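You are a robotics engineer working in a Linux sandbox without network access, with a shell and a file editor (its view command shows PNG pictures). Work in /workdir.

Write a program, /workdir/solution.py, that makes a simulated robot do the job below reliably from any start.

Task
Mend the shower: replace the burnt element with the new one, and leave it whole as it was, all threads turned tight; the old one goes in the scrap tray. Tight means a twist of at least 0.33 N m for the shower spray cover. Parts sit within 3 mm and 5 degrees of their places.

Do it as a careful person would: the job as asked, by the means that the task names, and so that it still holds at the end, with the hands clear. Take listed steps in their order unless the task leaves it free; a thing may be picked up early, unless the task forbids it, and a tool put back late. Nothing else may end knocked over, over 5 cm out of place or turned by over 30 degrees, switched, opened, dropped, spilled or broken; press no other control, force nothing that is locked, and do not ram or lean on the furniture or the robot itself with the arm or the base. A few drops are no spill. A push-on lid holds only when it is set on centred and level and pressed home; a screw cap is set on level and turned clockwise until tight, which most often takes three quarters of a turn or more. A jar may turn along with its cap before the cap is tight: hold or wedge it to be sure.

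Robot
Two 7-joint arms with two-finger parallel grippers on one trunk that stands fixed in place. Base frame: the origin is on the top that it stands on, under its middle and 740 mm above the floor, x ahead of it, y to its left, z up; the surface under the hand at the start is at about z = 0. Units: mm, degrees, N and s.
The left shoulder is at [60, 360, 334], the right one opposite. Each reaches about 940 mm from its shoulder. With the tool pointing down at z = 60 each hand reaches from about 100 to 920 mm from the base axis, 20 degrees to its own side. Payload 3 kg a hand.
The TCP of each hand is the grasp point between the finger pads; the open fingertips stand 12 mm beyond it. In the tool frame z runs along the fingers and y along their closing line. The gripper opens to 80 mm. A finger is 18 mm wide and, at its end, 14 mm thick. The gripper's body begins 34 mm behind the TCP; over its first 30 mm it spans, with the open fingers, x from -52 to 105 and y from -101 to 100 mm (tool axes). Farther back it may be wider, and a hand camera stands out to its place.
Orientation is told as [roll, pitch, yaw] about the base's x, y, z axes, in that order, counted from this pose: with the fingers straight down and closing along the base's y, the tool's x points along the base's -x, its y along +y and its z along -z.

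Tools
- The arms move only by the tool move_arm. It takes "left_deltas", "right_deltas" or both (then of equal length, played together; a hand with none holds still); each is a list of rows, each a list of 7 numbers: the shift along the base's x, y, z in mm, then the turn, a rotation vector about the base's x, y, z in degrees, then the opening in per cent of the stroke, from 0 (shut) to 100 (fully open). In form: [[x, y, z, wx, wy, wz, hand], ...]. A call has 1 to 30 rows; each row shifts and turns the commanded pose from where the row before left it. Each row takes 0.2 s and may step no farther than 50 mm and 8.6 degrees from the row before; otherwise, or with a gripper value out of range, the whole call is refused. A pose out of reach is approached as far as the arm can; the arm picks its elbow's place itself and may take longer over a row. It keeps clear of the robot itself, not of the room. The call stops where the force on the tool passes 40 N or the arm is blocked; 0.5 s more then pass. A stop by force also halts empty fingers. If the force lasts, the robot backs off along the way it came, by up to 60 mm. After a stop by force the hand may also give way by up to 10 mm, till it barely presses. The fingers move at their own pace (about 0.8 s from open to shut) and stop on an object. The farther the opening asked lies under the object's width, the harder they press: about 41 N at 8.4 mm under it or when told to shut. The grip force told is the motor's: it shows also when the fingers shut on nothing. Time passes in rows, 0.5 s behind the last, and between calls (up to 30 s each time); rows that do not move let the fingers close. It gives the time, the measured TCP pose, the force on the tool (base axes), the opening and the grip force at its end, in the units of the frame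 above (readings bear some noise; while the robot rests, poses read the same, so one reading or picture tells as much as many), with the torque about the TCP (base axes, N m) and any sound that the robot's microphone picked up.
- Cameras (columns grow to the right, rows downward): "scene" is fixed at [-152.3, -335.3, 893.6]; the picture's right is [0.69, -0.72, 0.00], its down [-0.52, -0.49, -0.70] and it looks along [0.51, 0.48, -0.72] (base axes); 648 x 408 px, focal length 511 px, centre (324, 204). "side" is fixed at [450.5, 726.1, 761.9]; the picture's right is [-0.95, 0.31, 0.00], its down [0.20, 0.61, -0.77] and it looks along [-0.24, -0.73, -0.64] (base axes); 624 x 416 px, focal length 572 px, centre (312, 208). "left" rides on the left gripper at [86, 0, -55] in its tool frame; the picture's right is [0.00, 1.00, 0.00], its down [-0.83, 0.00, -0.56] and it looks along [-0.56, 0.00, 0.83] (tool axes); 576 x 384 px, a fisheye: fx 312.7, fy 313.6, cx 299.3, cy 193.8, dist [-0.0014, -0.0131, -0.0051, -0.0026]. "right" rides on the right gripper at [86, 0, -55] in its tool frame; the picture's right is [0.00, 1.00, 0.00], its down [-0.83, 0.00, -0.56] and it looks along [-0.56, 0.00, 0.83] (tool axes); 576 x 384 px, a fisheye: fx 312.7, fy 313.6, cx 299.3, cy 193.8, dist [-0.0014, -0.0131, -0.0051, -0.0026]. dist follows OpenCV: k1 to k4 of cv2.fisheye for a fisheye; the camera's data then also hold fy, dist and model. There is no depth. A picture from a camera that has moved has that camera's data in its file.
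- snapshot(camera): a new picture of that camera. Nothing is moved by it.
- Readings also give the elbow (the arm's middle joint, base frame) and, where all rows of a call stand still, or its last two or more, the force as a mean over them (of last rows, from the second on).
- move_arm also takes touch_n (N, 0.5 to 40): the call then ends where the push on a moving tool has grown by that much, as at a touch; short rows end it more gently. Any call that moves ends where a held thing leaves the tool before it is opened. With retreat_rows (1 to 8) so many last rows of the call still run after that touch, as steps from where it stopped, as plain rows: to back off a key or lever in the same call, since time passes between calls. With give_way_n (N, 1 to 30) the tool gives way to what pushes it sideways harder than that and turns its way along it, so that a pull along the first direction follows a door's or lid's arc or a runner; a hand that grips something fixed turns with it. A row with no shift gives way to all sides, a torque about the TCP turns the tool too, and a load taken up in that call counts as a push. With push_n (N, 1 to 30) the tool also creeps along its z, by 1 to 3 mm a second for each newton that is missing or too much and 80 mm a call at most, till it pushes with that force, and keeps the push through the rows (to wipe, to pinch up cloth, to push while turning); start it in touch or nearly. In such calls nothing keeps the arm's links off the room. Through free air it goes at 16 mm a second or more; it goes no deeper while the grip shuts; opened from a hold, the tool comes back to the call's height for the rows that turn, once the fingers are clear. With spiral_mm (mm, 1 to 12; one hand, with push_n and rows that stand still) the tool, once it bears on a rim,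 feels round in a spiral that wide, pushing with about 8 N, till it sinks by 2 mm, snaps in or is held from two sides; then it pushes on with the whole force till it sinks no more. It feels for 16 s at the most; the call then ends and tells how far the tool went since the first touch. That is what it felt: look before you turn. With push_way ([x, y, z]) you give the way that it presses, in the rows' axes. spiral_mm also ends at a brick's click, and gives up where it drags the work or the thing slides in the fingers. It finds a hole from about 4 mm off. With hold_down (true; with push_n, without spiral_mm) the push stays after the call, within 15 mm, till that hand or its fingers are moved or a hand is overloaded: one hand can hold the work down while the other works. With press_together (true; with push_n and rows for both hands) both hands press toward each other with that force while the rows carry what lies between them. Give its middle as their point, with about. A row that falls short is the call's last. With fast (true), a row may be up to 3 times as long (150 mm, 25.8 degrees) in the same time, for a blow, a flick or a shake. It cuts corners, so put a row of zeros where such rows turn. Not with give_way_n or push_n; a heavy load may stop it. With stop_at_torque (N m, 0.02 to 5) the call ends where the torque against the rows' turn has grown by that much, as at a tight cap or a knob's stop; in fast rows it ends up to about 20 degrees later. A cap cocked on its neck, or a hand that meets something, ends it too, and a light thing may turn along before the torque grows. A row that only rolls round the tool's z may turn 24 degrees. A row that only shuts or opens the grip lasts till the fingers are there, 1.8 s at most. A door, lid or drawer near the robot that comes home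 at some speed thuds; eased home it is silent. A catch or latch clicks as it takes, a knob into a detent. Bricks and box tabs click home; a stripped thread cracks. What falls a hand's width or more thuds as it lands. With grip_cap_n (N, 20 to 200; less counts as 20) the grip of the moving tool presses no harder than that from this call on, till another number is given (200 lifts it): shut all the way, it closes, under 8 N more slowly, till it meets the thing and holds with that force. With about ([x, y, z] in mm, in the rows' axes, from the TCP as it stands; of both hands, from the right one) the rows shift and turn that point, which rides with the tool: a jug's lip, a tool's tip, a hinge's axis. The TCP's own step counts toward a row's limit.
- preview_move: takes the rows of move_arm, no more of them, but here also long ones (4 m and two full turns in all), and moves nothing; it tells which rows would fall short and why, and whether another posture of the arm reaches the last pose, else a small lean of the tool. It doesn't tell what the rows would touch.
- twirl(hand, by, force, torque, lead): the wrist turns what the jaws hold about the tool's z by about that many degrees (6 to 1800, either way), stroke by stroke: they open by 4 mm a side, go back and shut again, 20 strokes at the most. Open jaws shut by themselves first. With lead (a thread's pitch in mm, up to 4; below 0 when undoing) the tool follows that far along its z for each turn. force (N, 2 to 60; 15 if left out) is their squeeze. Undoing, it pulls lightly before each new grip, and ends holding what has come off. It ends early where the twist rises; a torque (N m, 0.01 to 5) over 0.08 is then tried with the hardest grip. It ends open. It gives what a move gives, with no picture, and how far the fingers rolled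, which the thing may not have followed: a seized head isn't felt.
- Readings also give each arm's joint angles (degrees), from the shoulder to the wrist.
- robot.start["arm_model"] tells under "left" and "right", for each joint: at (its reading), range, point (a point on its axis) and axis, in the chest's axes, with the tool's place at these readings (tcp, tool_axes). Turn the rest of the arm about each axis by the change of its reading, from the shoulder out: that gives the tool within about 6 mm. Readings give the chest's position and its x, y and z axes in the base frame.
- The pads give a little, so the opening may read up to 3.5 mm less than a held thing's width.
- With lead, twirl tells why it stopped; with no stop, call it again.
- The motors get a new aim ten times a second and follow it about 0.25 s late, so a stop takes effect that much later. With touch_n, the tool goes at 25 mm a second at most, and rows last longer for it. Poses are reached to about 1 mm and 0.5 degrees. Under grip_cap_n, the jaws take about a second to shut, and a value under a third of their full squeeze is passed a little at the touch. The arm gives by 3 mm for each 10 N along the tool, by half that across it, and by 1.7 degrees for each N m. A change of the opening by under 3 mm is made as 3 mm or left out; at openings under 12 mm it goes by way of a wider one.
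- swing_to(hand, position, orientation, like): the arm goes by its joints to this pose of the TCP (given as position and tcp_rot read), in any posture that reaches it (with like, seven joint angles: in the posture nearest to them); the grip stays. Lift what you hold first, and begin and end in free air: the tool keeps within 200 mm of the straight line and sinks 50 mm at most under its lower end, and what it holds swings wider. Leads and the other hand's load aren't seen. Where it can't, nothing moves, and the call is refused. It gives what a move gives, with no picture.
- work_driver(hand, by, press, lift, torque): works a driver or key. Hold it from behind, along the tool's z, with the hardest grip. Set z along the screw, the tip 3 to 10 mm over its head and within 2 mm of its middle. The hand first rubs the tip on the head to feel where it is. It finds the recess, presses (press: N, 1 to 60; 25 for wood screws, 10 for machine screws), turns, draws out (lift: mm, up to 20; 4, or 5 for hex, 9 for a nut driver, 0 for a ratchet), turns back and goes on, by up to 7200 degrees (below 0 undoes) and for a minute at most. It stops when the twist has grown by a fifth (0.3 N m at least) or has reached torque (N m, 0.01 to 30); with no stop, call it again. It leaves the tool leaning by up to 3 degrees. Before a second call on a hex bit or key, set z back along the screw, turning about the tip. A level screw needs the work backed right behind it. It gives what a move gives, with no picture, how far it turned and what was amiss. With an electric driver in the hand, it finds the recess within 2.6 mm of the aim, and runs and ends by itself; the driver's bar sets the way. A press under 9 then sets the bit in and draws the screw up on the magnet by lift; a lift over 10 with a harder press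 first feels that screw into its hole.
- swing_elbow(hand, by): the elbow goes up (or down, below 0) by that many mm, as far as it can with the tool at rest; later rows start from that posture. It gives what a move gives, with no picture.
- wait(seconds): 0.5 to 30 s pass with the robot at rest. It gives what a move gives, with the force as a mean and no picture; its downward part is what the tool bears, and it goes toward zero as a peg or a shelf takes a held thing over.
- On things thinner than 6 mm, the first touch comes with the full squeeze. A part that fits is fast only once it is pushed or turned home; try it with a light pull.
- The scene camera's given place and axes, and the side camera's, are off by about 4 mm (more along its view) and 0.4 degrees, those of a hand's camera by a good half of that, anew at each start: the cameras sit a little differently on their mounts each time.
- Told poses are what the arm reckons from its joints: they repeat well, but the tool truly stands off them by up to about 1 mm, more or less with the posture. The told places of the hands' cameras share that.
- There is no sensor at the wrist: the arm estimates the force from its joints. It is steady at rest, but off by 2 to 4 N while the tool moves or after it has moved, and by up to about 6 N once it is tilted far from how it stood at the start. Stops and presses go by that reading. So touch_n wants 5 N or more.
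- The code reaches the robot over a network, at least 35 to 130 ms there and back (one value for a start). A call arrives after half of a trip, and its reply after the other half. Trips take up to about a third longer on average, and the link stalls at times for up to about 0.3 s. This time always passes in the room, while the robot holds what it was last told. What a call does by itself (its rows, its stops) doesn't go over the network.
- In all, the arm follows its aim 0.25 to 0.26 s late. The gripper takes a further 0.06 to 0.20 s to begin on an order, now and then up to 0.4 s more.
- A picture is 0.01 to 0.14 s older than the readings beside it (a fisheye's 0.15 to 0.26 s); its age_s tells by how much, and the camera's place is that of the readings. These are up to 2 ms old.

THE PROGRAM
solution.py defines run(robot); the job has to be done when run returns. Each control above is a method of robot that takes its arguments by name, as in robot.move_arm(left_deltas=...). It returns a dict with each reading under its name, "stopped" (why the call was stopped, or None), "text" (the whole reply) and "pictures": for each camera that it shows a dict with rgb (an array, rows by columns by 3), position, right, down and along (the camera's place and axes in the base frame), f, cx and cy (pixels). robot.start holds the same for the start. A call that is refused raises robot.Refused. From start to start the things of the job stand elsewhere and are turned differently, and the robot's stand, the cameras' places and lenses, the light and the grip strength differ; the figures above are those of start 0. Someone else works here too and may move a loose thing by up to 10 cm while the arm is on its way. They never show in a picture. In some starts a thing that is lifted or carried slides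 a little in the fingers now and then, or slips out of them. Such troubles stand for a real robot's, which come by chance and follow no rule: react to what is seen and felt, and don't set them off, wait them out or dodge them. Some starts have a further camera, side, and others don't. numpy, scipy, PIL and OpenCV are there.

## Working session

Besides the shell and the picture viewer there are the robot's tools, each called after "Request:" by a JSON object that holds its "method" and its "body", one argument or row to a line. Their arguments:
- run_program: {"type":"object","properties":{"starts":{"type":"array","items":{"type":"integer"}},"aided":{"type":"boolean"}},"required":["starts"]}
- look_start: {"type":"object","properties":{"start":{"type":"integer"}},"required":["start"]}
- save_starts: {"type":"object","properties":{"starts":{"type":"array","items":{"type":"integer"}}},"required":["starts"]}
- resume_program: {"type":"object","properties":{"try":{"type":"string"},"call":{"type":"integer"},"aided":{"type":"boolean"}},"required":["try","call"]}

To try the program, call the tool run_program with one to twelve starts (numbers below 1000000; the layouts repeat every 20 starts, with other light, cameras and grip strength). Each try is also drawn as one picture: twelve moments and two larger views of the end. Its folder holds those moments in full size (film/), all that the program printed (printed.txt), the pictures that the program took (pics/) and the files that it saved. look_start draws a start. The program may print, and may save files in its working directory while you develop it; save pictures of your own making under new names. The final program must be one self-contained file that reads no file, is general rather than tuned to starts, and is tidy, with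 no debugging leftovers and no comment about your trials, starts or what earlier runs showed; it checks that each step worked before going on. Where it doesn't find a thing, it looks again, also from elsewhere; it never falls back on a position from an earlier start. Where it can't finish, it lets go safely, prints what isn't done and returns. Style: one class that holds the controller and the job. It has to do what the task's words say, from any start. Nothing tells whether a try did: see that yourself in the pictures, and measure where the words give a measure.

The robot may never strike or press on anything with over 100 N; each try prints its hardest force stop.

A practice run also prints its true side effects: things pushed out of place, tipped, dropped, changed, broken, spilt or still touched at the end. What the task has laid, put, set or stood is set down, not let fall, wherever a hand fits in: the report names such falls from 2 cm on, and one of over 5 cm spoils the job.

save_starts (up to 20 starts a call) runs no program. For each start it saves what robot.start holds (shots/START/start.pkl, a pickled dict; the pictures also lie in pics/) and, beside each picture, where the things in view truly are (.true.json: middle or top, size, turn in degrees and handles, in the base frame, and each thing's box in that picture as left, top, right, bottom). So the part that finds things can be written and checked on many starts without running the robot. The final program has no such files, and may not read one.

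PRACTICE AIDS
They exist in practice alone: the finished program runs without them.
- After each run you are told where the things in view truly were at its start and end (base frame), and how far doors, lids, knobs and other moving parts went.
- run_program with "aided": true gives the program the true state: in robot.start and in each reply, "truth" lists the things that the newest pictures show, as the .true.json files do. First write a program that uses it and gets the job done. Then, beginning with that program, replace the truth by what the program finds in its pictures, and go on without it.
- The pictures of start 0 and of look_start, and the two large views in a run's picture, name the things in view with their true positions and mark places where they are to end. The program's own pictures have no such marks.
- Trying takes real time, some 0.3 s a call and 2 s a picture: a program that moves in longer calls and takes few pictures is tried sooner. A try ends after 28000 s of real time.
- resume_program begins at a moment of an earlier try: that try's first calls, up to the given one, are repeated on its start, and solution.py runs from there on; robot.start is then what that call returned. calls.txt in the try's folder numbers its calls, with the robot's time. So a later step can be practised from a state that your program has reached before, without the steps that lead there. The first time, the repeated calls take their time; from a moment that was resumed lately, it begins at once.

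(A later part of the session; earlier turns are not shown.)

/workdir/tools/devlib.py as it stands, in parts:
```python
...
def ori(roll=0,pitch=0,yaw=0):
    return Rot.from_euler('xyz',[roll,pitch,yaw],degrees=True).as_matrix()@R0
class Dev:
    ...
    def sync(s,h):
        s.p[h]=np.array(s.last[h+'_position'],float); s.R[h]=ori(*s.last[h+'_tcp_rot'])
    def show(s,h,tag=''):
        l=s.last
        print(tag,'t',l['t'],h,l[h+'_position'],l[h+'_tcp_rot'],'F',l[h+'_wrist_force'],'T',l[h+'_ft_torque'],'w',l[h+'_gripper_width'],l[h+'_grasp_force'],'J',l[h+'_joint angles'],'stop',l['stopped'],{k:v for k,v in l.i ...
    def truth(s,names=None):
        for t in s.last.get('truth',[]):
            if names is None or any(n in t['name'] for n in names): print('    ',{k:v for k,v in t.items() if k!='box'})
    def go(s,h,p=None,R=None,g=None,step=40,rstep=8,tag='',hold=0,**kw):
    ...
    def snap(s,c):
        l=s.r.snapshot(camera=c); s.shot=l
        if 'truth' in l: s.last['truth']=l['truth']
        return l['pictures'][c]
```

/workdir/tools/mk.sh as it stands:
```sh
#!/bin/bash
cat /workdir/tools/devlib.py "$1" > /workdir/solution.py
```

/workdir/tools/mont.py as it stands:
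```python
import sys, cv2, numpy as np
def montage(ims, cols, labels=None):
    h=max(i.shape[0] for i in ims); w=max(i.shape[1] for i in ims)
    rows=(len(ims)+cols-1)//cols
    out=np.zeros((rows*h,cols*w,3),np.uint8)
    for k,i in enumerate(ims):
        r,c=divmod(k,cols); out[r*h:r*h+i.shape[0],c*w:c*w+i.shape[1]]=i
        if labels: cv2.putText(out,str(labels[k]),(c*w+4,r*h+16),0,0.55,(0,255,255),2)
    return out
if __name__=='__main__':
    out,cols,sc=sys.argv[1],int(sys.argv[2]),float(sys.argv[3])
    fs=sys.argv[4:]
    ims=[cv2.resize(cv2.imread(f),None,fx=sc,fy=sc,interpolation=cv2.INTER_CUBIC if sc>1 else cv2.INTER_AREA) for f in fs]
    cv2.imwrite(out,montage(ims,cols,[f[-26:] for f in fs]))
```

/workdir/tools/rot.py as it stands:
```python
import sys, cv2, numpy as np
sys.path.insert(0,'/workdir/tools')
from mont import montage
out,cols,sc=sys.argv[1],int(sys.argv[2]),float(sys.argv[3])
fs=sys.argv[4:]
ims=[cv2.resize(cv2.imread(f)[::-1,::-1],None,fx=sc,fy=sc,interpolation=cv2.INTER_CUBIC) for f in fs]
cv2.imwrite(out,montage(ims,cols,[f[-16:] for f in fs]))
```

View /workdir/v/a.png

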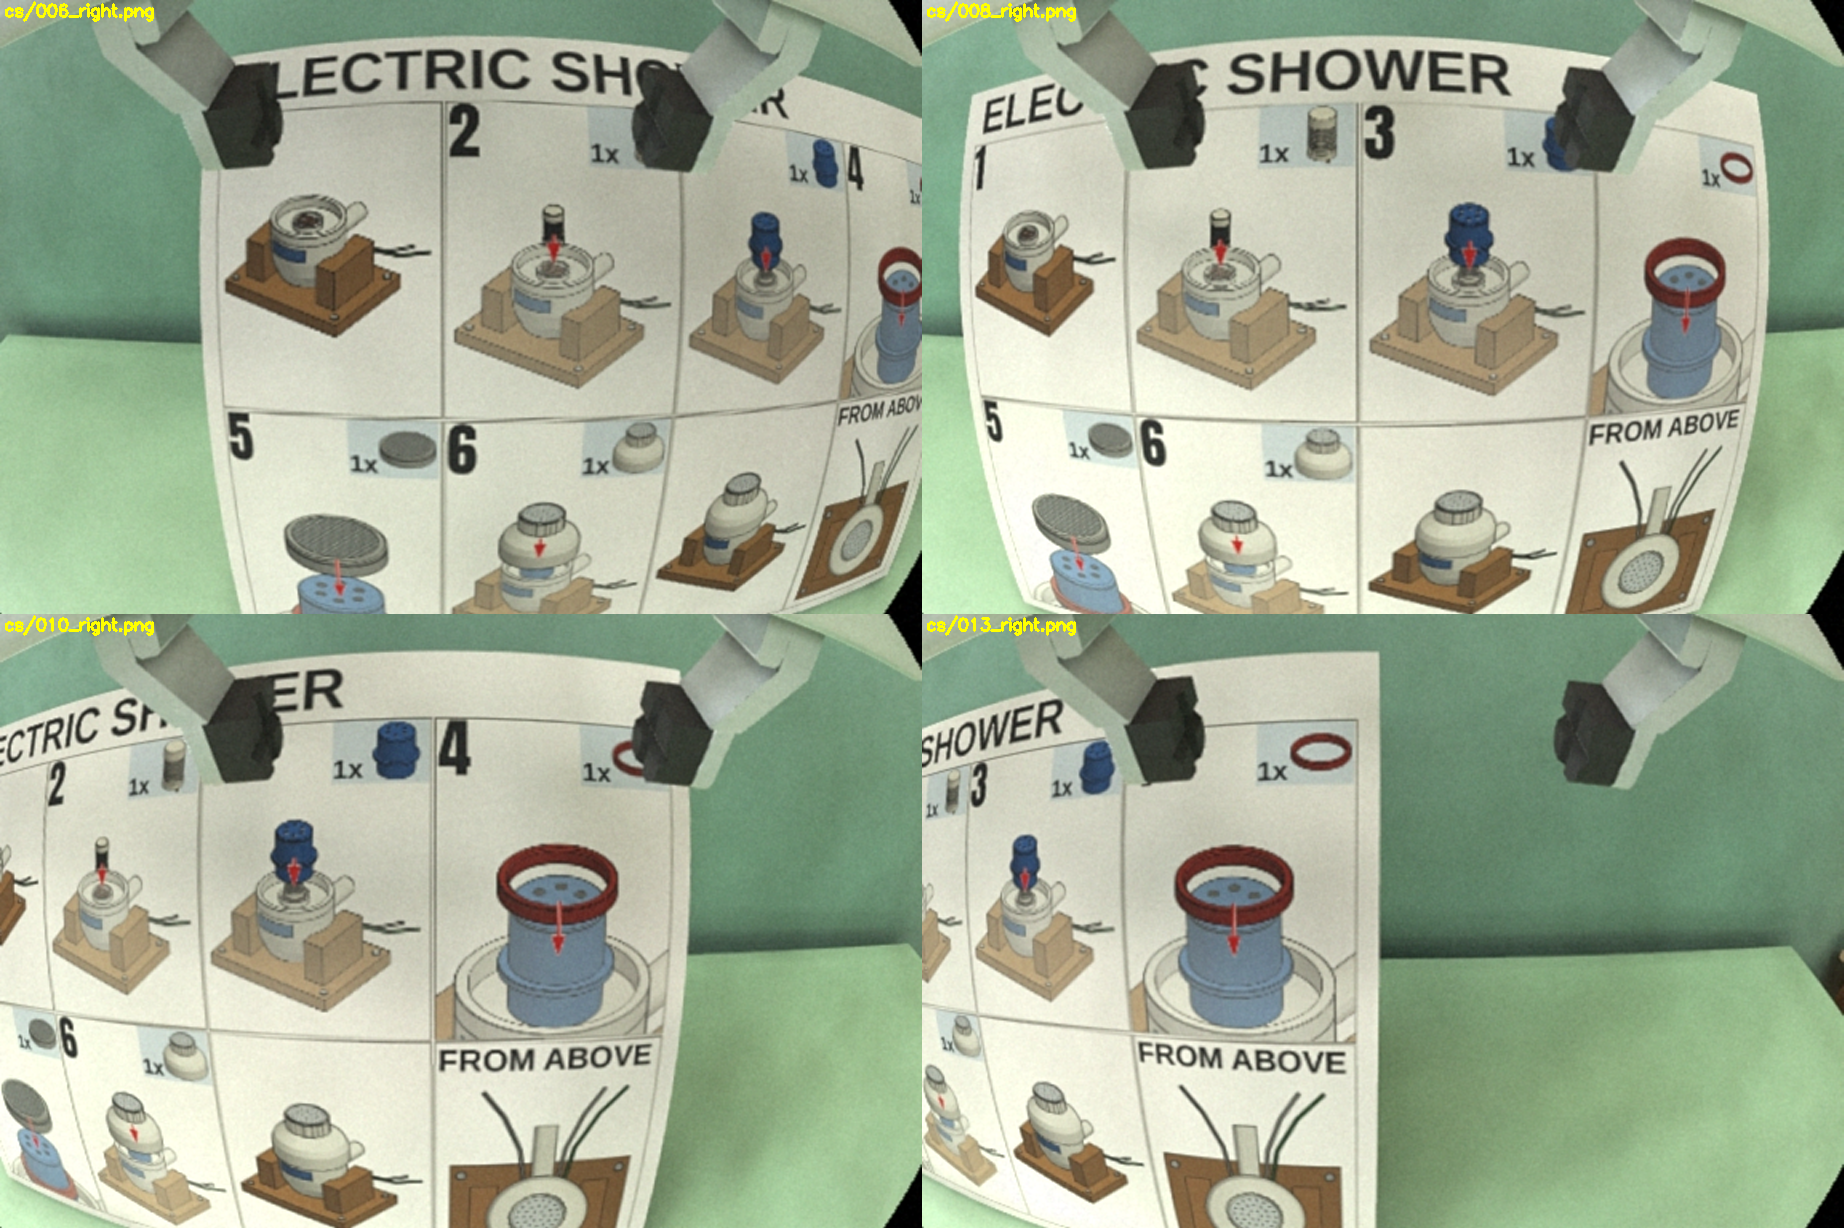

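View /workdir/v/b.png

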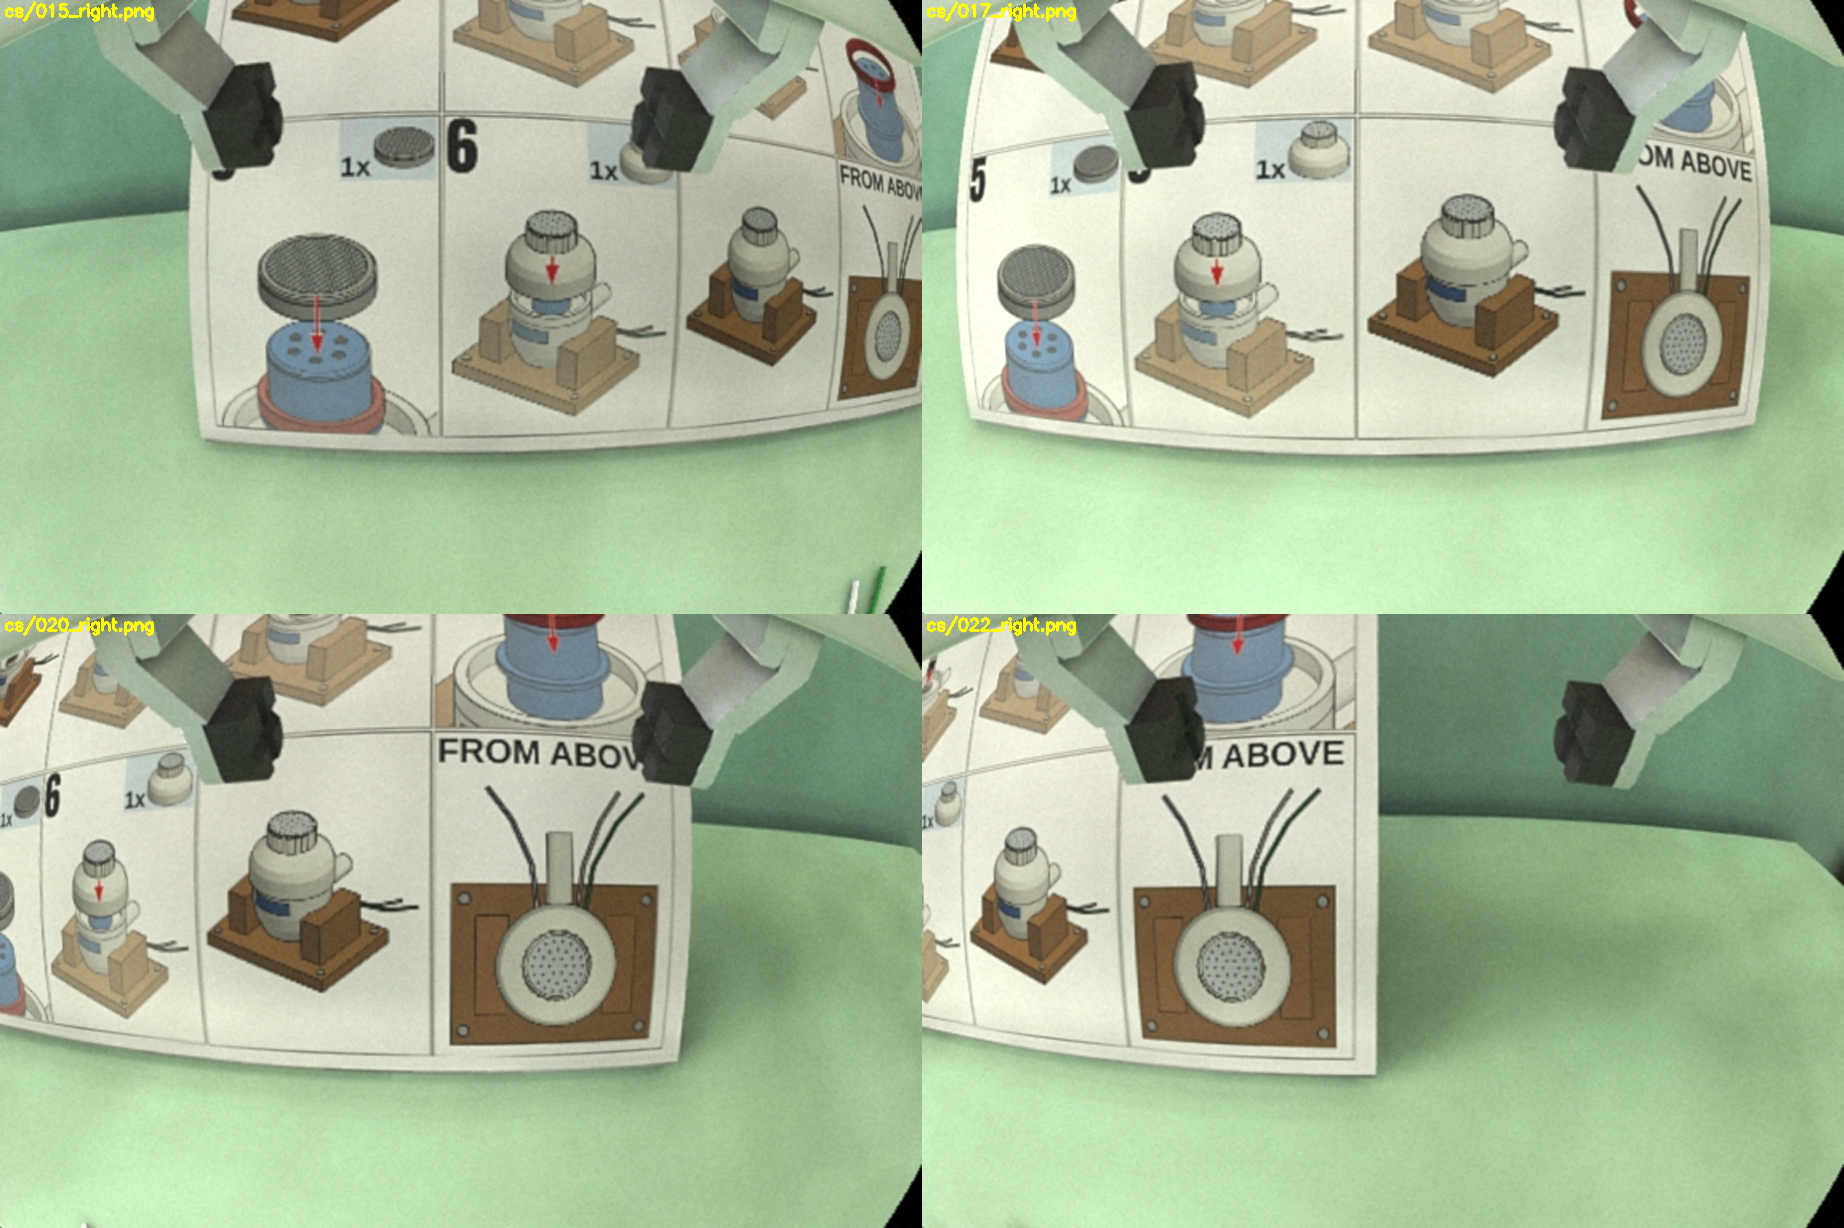

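View /workdir/v/c.png

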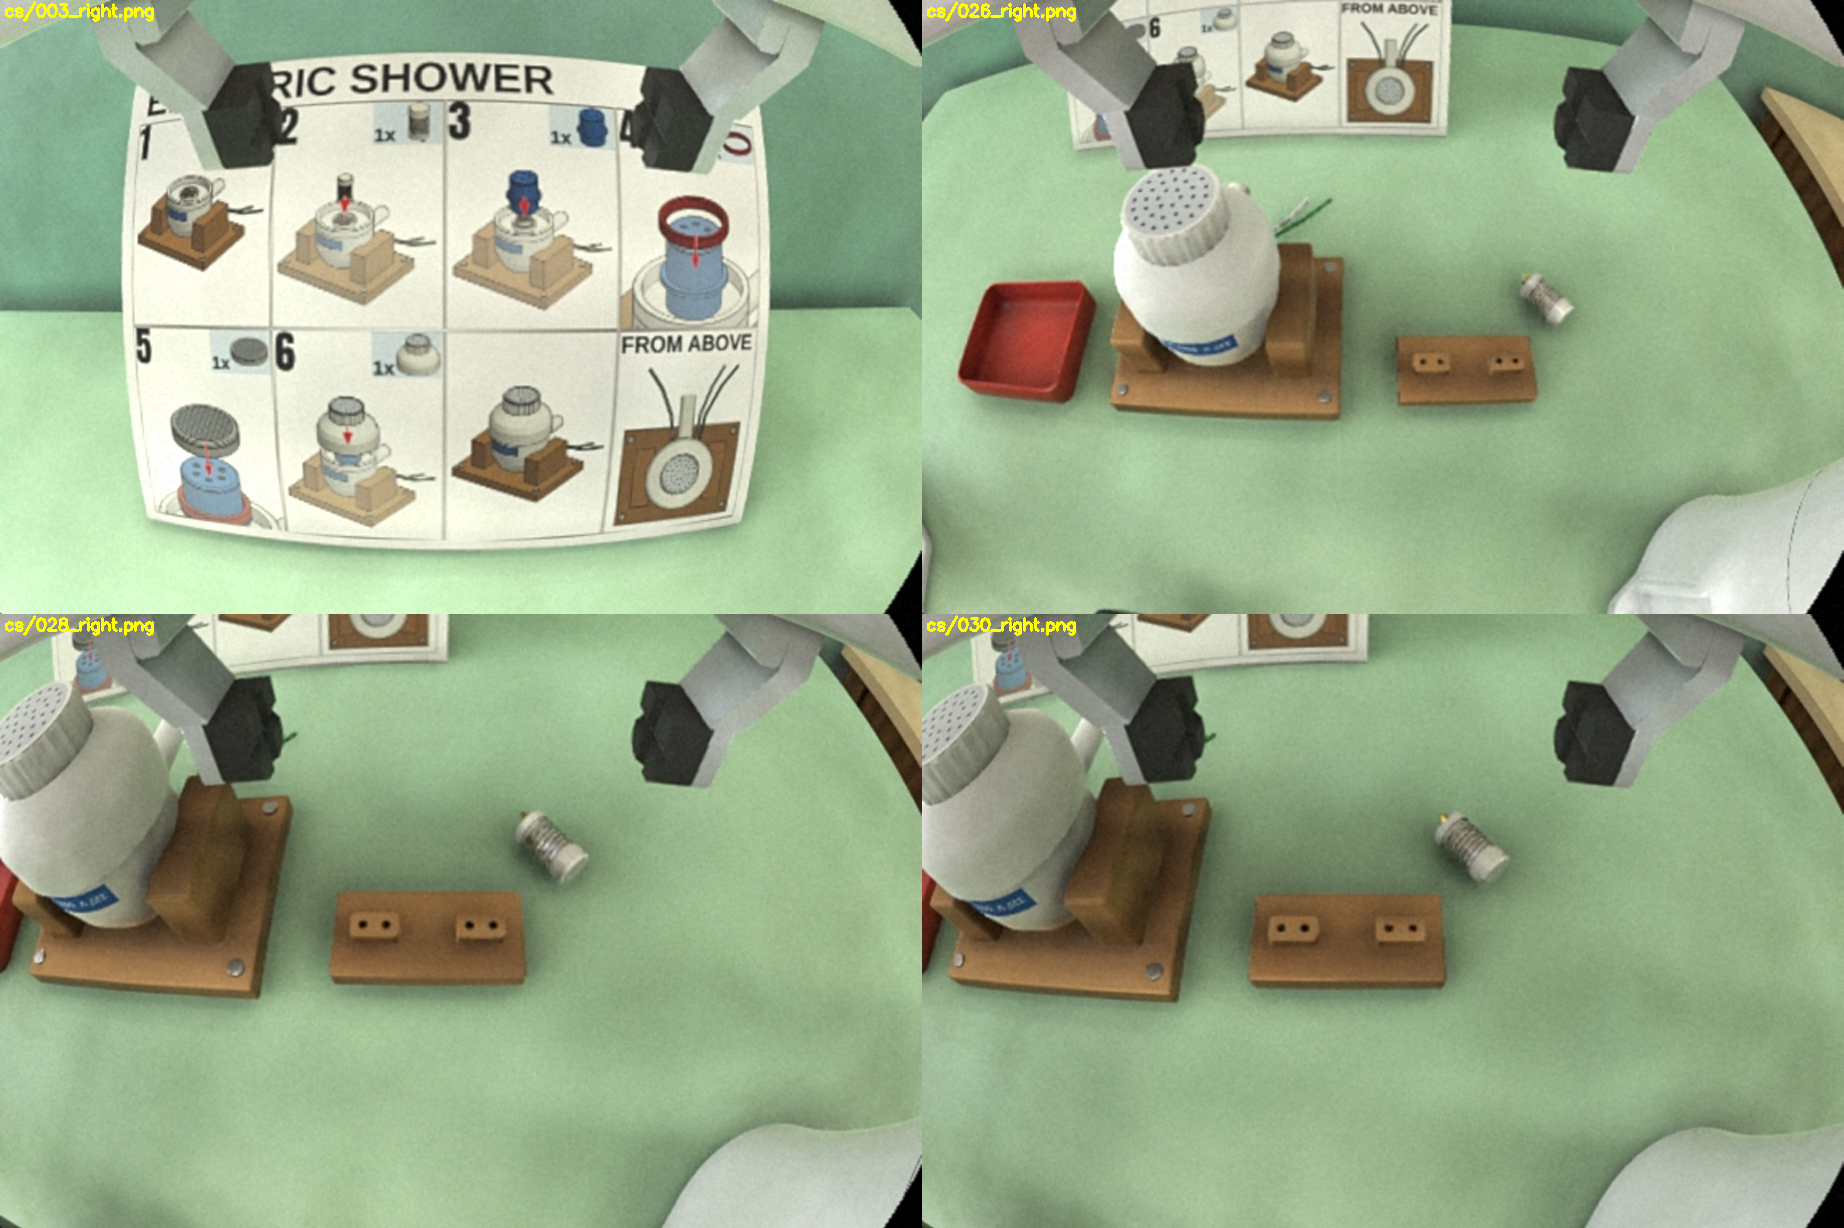

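```bash
cd /workdir; cat > exp/e2.py <<'EOF'
def run(robot):
    d=Dev(robot); h='right'
    d.go('left',[400,330,330])
    d.go(h,[275,0,260],ori(0,0,0),hold=2); d.snap(h); d.truth(['cover'])
    d.go(h,[275,0,190],hold=2); d.snap(h)
    d.go(h,[275,0,146],hold=2); d.snap(h)
    d.go(h,g=0,hold=4); d.snap(h); d.snap('scene'); d.snap('side')
    d.last=robot.twirl(hand=h,by=-900,force=40,lead=-3); print(d.last['text']); d.sync(h)
    d.snap(h); d.truth()
    d.snap('scene'); d.snap('side'); d.truth()
EOF
tools/mk.sh exp/e2.py
```

```text
(no output)
```

Request:
{"method": "run_program", "body": {
  "starts": [1],
  "aided": true
}}

```text
start 1: the program ran to its end; ended at 74 s after 15 calls; force stops 0; side effects: none; picture: runs/003_start1/film.png
truly, at the start (base frame, mm): new element middle [304.0, -244.0, 12.0], turned -52.0 degrees; shower spray cover middle [275.0, 0.0, 121.0], turned -90.0 degrees; scrap top [260.0, 185.0, 4.0], turned -90.0 degrees; electric shower leaflet middle [604.0, 23.0, 133.0], turned -91.0 degrees; scrap tray middle [260.0, 185.0, 15.0], turned -90.0 degrees
truly, at the end (base frame, mm): new element middle [304.0, -244.0, 12.0], turned -52.0 degrees; shower spray cover middle [275.0, 0.0, 125.0], turned -28.0 degrees; scrap top [260.0, 185.0, 4.0], turned -90.0 degrees; scrap tray middle [260.0, 185.0, 15.0], turned -90.0 degrees; electric shower leaflet middle [604.0, 23.0, 133.0], turned -91.0 degrees
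 39.6, 152.6, 2.0, 28.7, 57.6] stop None {"right joints allow a turn about the tool's z of": [60.0, -260.0]}
 t 10.5 right [275.1, -0.4, 146.7] [-0.2, 0.1, 0.1] F [0.8, -0.6, 1.1] T [0.05, 0.06, -0.04] w 57.2 40.0 J [19.9, -1.6, 39.6, 152.7, 2.1, 28.8, 57.6] stop None {"right joints allow a turn about the tool's z of": [60.0, -260.0]}
t: 74.0
left_position: [400.9, 329.6, 330.7]
left_tcp_rot: [0.0, 0.0, -0.1]
left_wrist_force: [-0.6, -0.8, -1.6]
left_mean force: [-0.65, -0.8, -1.55]
left_ft_torque: [0.21, -0.08, -0.17]
left_gripper_width: 80.1
left_grasp_force: 0.1
left_joint angles: [3.7, -37.4, 1.3, 153.9, 0.8, 63.5, 4.3]
left_elbow: [-65.9, 366.1, 634.9]
right_position: [274.6, -0.2, 153.3]
right_tcp_rot: [0.1, -0.5, -119.2]
right_wrist_force: [-0.6, -0.1, -0.1]
right_mean force: [-0.55, -0.14, -0.05]
right_ft_torque: [-0.01, -0.06, -0.14]
right_gripper_width: 72.0
right_grasp_force: 0.0
right_joint angles: [33.4, -2.5, 26.1, 152.4, 1.9, 30.3, -182.9]
right_elbow: [89.8, -296.0, 653.0]
chest position: [0.1, 0.2, 334.0]
chest axes: [[1.0, 0.0, 0.0], [0.0, 1.0, 0.0], [0.0, 0.0, 1.0]]
fingers rolled: -781.0
strokes: 6
     {'name': 'new element', 'centre': [304.0, -244.0, 12.0], 'size': [23.0, 23.0, 47.0], 'yaw': -52.0, 'tilt': 90, 'foot_top_z': [-2.0, 25.0]}
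     {'name': 'shower spray cover', 'centre': [275.0, 0.0, 125.0], 'size': [101.0, 101.0, 67.0], 'yaw': -28.0, 'tilt': 0, 'foot_top_z': [91.0, 158.0]}
     {'name': 'scrap', 'top': [260.0, 185.0, 4.0], 'size': [114.0, 94.0], 'yaw': -90.0}
     {'name': 'scrap tray', 'centre': [260.0, 185.0, 15.0], 'size': [120.0, 100.0, 30.0], 'yaw': -90.0, 'tilt': 0, 'foot_top_z': [0.0, 30.0]}
     {'name': 'electric shower leaflet', 'centre': [604.0, 23.0, 133.0], 'size': [420.0, 193.0, 265.0], 'yaw': -91.0, 'tilt': 0, 'foot_top_z': [0.0, 265.0]}
     {'name': 'new element', 'centre': [304.0, -244.0, 12.0], 'size': [23.0, 23.0, 47.0], 'yaw': -52.0, 'tilt': 90, 'foot_top_z': [-2.0, 25.0]}
     {'name': 'shower spray cover', 'centre': [275.0, 0.0, 125.0], 'size': [101.0, 101.0, 67.0], 'yaw': -28.0, 'tilt': 0, 'foot_top_z': [91.0, 158.0]}
     {'name': 'scrap', 'top': [260.0, 185.0, 4.0], 'size': [114.0, 94.0], 'yaw': -90.0}
     {'name': 'scrap tray', 'centre': [260.0, 185.0, 15.0], 'size': [120.0, 100.0, 30.0], 'yaw': -90.0, 'tilt': 0, 'foot_top_z': [0.0, 30.0]}
     {'name': 'electric shower leaflet', 'centre': [604.0, 23.0, 133.0], 'size': [420.0, 193.0, 265.0], 'yaw': -91.0, 'tilt': 0, 'foot_top_z': [0.0, 265.0]}
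```

```bash
cd /workdir; P=runs/003_start1/pics; ls $P/*.png; cat runs/003_start1/calls.txt; python3 tools/rot.py v/a.png 2 1.5 $(ls $P/0*_right.png | sed -n 2,5p)
cat > exp/e3.py <<'EOF'
def run(robot):
    d=Dev(robot); h='right'
    d.go(h,[275,0,150],ori(0,0,-119),hold=2)
    d.go(h,g=0,hold=4)
    for i in range(6):
        d.go(h,d.p[h]+[0,0,2],hold=3); d.snap('scene'); d.truth(['cover'])
    d.go(h,d.p[h]+[0,0,20],hold=3,touch_n=10); d.snap('scene'); d.truth()
    if d.last['stopped']: return
    d.go(h,d.p[h]+[0,0,60],hold=3,touch_n=10); d.snap('scene'); d.snap('side'); d.truth()
EOF
tools/mk.sh exp/e3.py
```

```text
runs/003_start1/pics/000_left.png
runs/003_start1/pics/000_right.png
runs/003_start1/pics/000_scene.png
runs/003_start1/pics/000_side.png
runs/003_start1/pics/004_right.png
runs/003_start1/pics/006_right.png
runs/003_start1/pics/008_right.png
runs/003_start1/pics/011_right.png
runs/003_start1/pics/012_scene.png
runs/003_start1/pics/013_side.png
runs/003_start1/pics/016_right.png
runs/003_start1/pics/017_scene.png
runs/003_start1/pics/018_side.png
1 2.2 s move_arm
2 5.2 s move_arm
3 5.3 s snapshot
4 6.8 s move_arm
5 6.9 s snapshot
6 8.3 s move_arm
7 8.5 s snapshot
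8 10.5 s move_arm
9 10.7 s snapshot
10 10.8 s snapshot
11 10.9 s snapshot
12 74.0 s twirl
13 74.1 s snapshot
14 74.2 s snapshot
15 74.4 s snapshot
```

View /workdir/v/a.png

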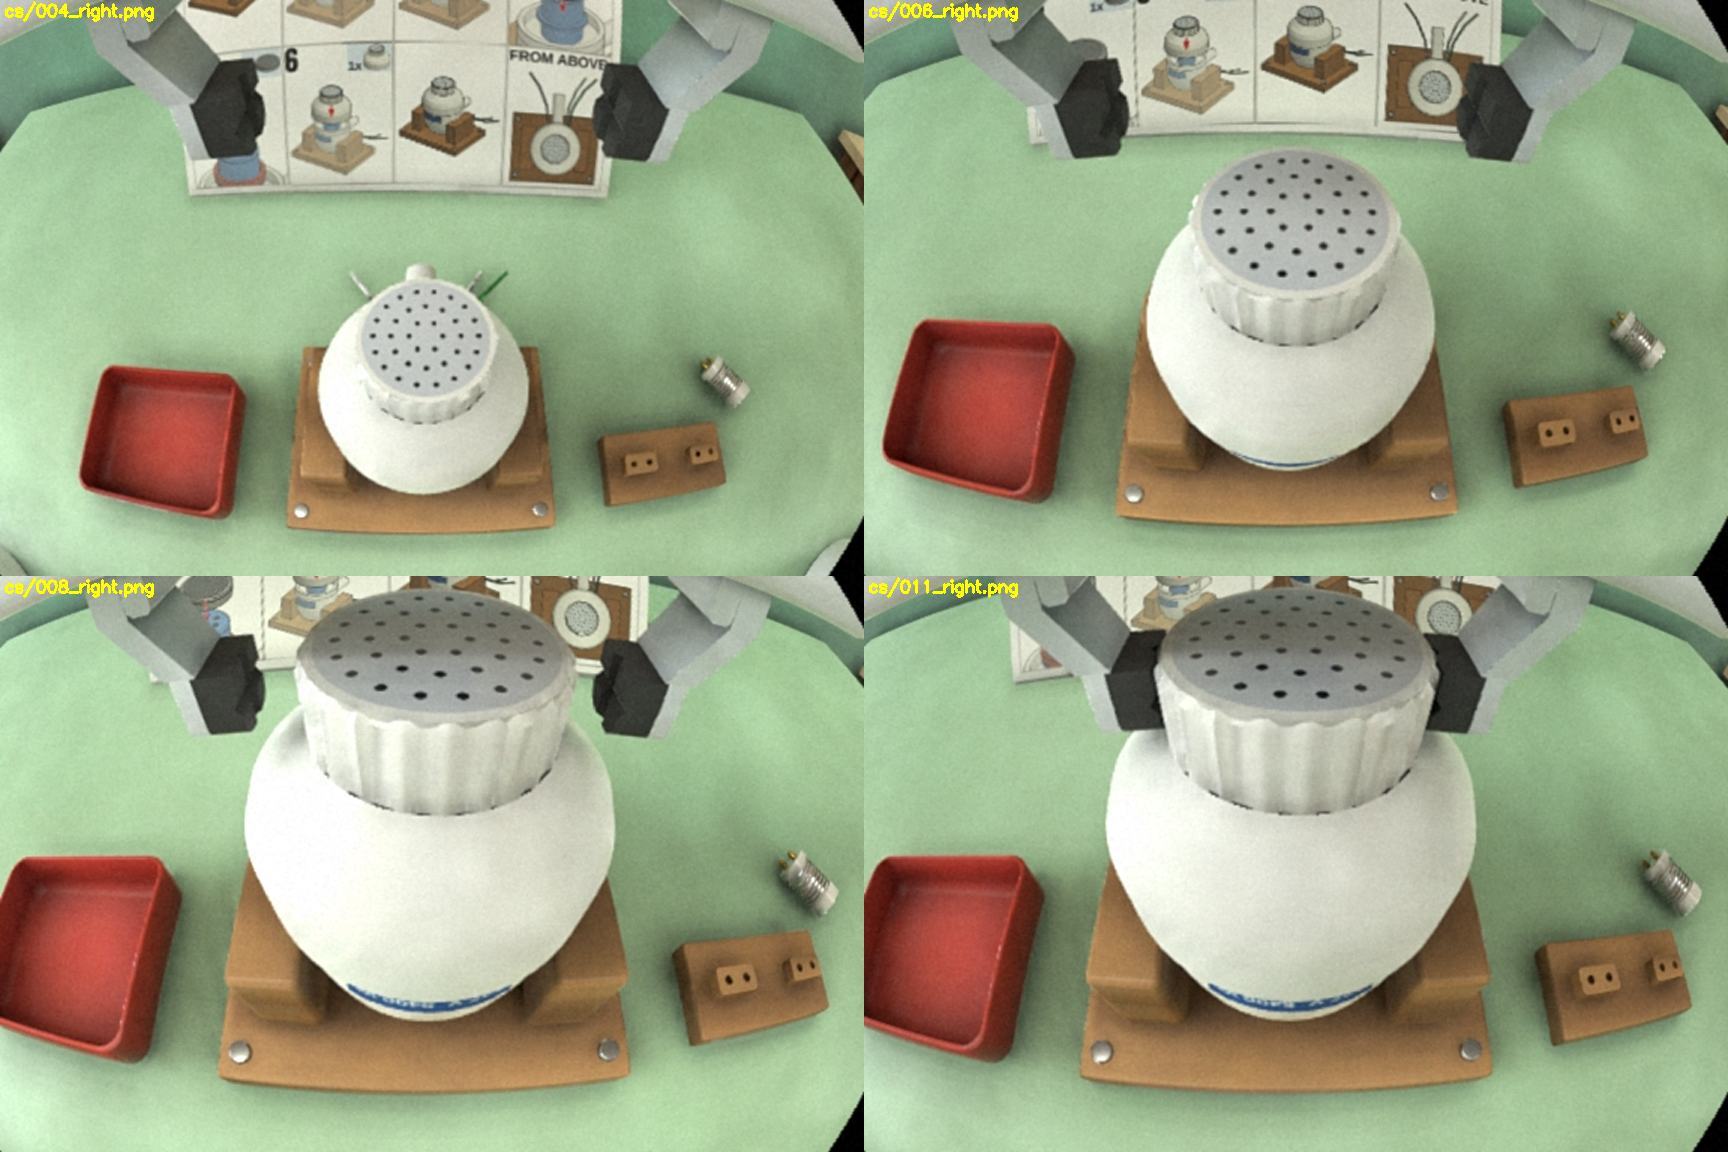

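Request:
{"method": "resume_program", "body": {
  "try": "003_start1",
  "call": 15,
  "aided": true
}}

```text
start 1: the program ran to its end; ended at 88 s after 16 calls; force stops 1, the hardest at 44 N; side effects: pe cover is still touched; picture: runs/004_start1/film.png
truly, at the start (base frame, mm): new element middle [304.0, -244.0, 12.0], turned -52.0 degrees; shower spray cover middle [275.0, 0.0, 121.0], turned -90.0 degrees; scrap top [260.0, 185.0, 4.0], turned -90.0 degrees; electric shower leaflet middle [604.0, 23.0, 133.0], turned -91.0 degrees; scrap tray middle [260.0, 185.0, 15.0], turned -90.0 degrees
truly, at the end (base frame, mm): new element middle [304.0, -244.0, 12.0], turned -52.0 degrees; shower spray cover middle [275.0, 0.0, 125.0], turned -28.0 degrees; scrap top [260.0, 185.0, 4.0], turned -90.0 degrees; scrap tray middle [260.0, 185.0, 15.0], turned -90.0 degrees; electric shower leaflet middle [604.0, 23.0, 133.0], turned -91.0 degrees
, 67.0], 'yaw': -28.0, 'tilt': 0, 'foot_top_z': [91.0, 159.0]}
 t 83.8 right [274.5, -0.1, 150.9] [0.0, 0.0, -119.3] F [3.4, 5.8, -19.8] T [0.13, -0.02, -0.17] w 57.2 39.6 J [33.4, -2.2, 26.1, 152.8, 2.0, 29.3, -183.0] stop None {"right joints allow a turn about the tool's z of": [300.0, -20.0]}
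     {'name': 'shower spray cover', 'centre': [275.0, 0.0, 125.0], 'size': [101.0, 101.0, 67.0], 'yaw': -28.0, 'tilt': 0, 'foot_top_z': [91.0, 159.0]}
 t 85.4 right [274.4, -0.1, 150.9] [0.0, -0.1, -119.3] F [5.1, 7.8, -25.3] T [0.13, -0.03, -0.16] w 57.2 39.9 J [33.4, -2.2, 26.1, 152.7, 2.0, 29.3, -183.0] stop None {"right joints allow a turn about the tool's z of": [340.0, -20.0]}
     {'name': 'shower spray cover', 'centre': [275.0, 0.0, 125.0], 'size': [101.0, 101.0, 67.0], 'yaw': -28.0, 'tilt': 0, 'foot_top_z': [91.0, 159.0]}
 t 87.0 right [274.4, -0.1, 150.9] [0.0, -0.1, -119.3] F [6.7, 9.9, -30.9] T [0.12, -0.03, -0.12] w 57.2 39.8 J [33.4, -2.2, 26.2, 152.7, 2.0, 29.4, -183.0] stop None {"right joints allow a turn about the tool's z of": [340.0, -20.0]}
     {'name': 'shower spray cover', 'centre': [275.0, 0.0, 125.0], 'size': [101.0, 101.0, 67.0], 'yaw': -28.0, 'tilt': 0, 'foot_top_z': [91.0, 159.0]}
 t 88.0 right [274.1, -0.9, 154.1] [0.0, -0.1, -119.4] F [0.2, -1.1, -2.7] T [-0.07, 0.44, 0.05] w 56.9 38.3 J [33.5, -2.9, 26.1, 152.8, 2.6, 29.9, -183.3] stop stopped in row 1 (right hand): the force on the tool passed its limit at 44 N (the readings are from after the stop); the commanded pose is now the measured one {"right joints allow a turn about the tool's z of": [300.0, -20.0], 'stops so far': '1, the hardest at 44 N', 'stopped in row 1 (right hand)': 'the force on the tool passed its limit at 44 N (the readings are from after the stop); the commanded pose is now the measured one'}
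     {'name': 'new element', 'centre': [304.0, -244.0, 12.0], 'size': [23.0, 23.0, 47.0], 'yaw': -52.0, 'tilt': 90, 'foot_top_z': [-2.0, 25.0]}
     {'name': 'shower spray cover', 'centre': [275.0, 0.0, 125.0], 'size': [101.0, 101.0, 67.0], 'yaw': -28.0, 'tilt': 0, 'foot_top_z': [91.0, 158.0]}
     {'name': 'scrap', 'top': [260.0, 185.0, 4.0], 'size': [114.0, 94.0], 'yaw': -90.0}
     {'name': 'scrap tray', 'centre': [260.0, 185.0, 15.0], 'size': [120.0, 100.0, 30.0], 'yaw': -90.0, 'tilt': 0, 'foot_top_z': [0.0, 30.0]}
     {'name': 'electric shower leaflet', 'centre': [604.0, 23.0, 133.0], 'size': [420.0, 193.0, 265.0], 'yaw': -91.0, 'tilt': 0, 'foot_top_z': [0.0, 265.0]}
```

```bash
cd /workdir; cat > exp/e4.py <<'EOF'
def run(robot):
    d=Dev(robot); h='right'
    d.go('left',[400,330,330])
    d.go(h,[275,0,260],ori(0,0,0),hold=2)
    d.go(h,[275,0,146],hold=2)
    def spin(a,dz=0,**kw):
        n=int(np.ceil(abs(a)/22))
        d.last=robot.move_arm(right_deltas=[[0,0,dz/n,0,0,a/n,d.g[h]]]*n+[[0,0,0,0,0,0,d.g[h]]]*2,**kw)
        d.p[h]=d.p[h]+[0,0,dz]; d.R[h]=Rot.from_euler('z',a,degrees=True).as_matrix()@d.R[h]
        d.show(h,'spin')
    spin(-30)
    for k in range(8):
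        d.go(h,g=0,hold=3)
        d.go(h,d.p[h]+[0,0,1.5],hold=1)
        for j in range(3):
            spin(90,0.5); d.snap('scene'); d.truth(['cover'])
        z0=d.last[h+'_position'][2]
        d.go(h,d.p[h]+[0,0,2.5],hold=2)
        if d.last[h+'_position'][2]-z0>1.8: break
        d.go(h,d.p[h]-[0,0,4],hold=1)
        d.go(h,g=95,hold=3)
        spin(-270)
    else: return
    d.go(h,d.p[h]+[0,0,20],hold=3,touch_n=10); d.snap('scene'); d.truth()
    if d.last['stopped']: return
    d.go(h,d.p[h]+[0,0,60],hold=3,touch_n=10); d.snap('scene'); d.snap('side'); d.truth()
EOF
sed -i "s/def show(s,h,tag=''):/def show(s,h,tag=''):/; s/and k not in('t','text'/and 'joints allow' not in k and k not in('t','text'/" tools/devlib.py
tools/mk.sh exp/e4.py
```

```text
(no output)
```

Request:
{"method": "run_program", "body": {
  "starts": [1],
  "aided": true
}}

```text
start 1: the program ran to its end; ended at 79 s after 54 calls; force stops 0; side effects: pe cover is still touched; picture: runs/005_start1/film.png
truly, at the start (base frame, mm): new element middle [304.0, -244.0, 12.0], turned -52.0 degrees; shower spray cover middle [275.0, 0.0, 121.0], turned -90.0 degrees; scrap top [260.0, 185.0, 4.0], turned -90.0 degrees; electric shower leaflet middle [604.0, 23.0, 133.0], turned -91.0 degrees; scrap tray middle [260.0, 185.0, 15.0], turned -90.0 degrees
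truly, at the end (base frame, mm): new element middle [304.0, -244.0, 12.0], turned -52.0 degrees; shower spray cover middle [276.0, 1.0, 210.0], turned -89.0 degrees; scrap top [260.0, 185.0, 4.0], turned -90.0 degrees; scrap tray middle [260.0, 185.0, 15.0], turned -90.0 degrees; electric shower leaflet middle [604.0, 23.0, 133.0], turned -91.0 degrees
[274.1, -0.0, 152.1] [-0.2, 0.0, 149.8] F [-3.7, 1.2, -5.4] T [-0.1, 0.03, -0.12] w 56.7 39.5 J [33.0, -2.5, 26.7, 152.9, 2.4, 29.2, -92.2] stop None {}
     {'name': 'shower spray cover', 'centre': [275.0, 0.0, 126.0], 'size': [101.0, 101.0, 67.0], 'yaw': -179.0, 'tilt': 0, 'foot_top_z': [93.0, 160.0]}
spin t 71.7 right [274.4, -0.2, 153.1] [0.1, -0.2, -120.1] F [-2.5, -2.3, -0.8] T [0.04, -0.03, 0.01] w 56.4 39.5 J [36.4, -2.5, 23.2, 152.6, 1.9, 29.9, -182.0] stop None {}
     {'name': 'shower spray cover', 'centre': [275.0, 0.0, 127.0], 'size': [101.0, 101.0, 67.0], 'yaw': -89.0, 'tilt': 0, 'foot_top_z': [93.0, 161.0]}
 t 73.0 right [275.7, -0.2, 156.2] [0.2, 0.1, -120.2] F [0.1, 0.1, -1.6] T [0.31, -0.17, -0.14] w 56.4 39.5 J [36.3, -3.1, 23.1, 152.6, 2.0, 30.2, -182.1] stop None {}
 t 75.1 right [275.4, 0.4, 176.3] [0.2, 0.0, -120.2] F [-0.2, 0.3, -0.2] T [-0.06, -0.08, -0.11] w 56.4 39.5 J [36.8, -6.3, 22.9, 152.1, 4.1, 33.8, -183.6] stop None {}
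     {'name': 'new element', 'centre': [304.0, -244.0, 12.0], 'size': [23.0, 23.0, 47.0], 'yaw': -52.0, 'tilt': 90, 'foot_top_z': [-2.0, 25.0]}
     {'name': 'shower spray cover', 'centre': [276.0, 1.0, 150.0], 'size': [101.0, 101.0, 67.0], 'yaw': -89.0, 'tilt': 1, 'foot_top_z': [116.0, 185.0]}
     {'name': 'scrap', 'top': [260.0, 185.0, 4.0], 'size': [114.0, 94.0], 'yaw': -90.0}
     {'name': 'scrap tray', 'centre': [260.0, 185.0, 15.0], 'size': [120.0, 100.0, 30.0], 'yaw': -90.0, 'tilt': 0, 'foot_top_z': [0.0, 30.0]}
     {'name': 'electric shower leaflet', 'centre': [604.0, 23.0, 133.0], 'size': [420.0, 193.0, 265.0], 'yaw': -91.0, 'tilt': 0, 'foot_top_z': [0.0, 265.0]}
 t 78.8 right [274.9, 0.2, 236.5] [0.2, 0.0, -120.2] F [0.0, -0.7, -0.8] T [0.22, 0.05, 0.12] w 56.7 39.8 J [38.2, -14.9, 21.4, 149.5, 7.4, 44.6, -186.1] stop None {}
     {'name': 'new element', 'centre': [304.0, -244.0, 12.0], 'size': [23.0, 23.0, 47.0], 'yaw': -52.0, 'tilt': 90, 'foot_top_z': [-2.0, 25.0]}
     {'name': 'shower spray cover', 'centre': [276.0, 1.0, 210.0], 'size': [101.0, 101.0, 67.0], 'yaw': -89.0, 'tilt': 1, 'foot_top_z': [176.0, 245.0]}
     {'name': 'scrap', 'top': [260.0, 185.0, 4.0], 'size': [114.0, 94.0], 'yaw': -90.0}
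     {'name': 'scrap tray', 'centre': [260.0, 185.0, 15.0], 'size': [120.0, 100.0, 30.0], 'yaw': -90.0, 'tilt': 0, 'foot_top_z': [0.0, 30.0]}
     {'name': 'electric shower leaflet', 'centre': [604.0, 23.0, 133.0], 'size': [420.0, 193.0, 265.0], 'yaw': -91.0, 'tilt': 0, 'foot_top_z': [0.0, 265.0]}
```

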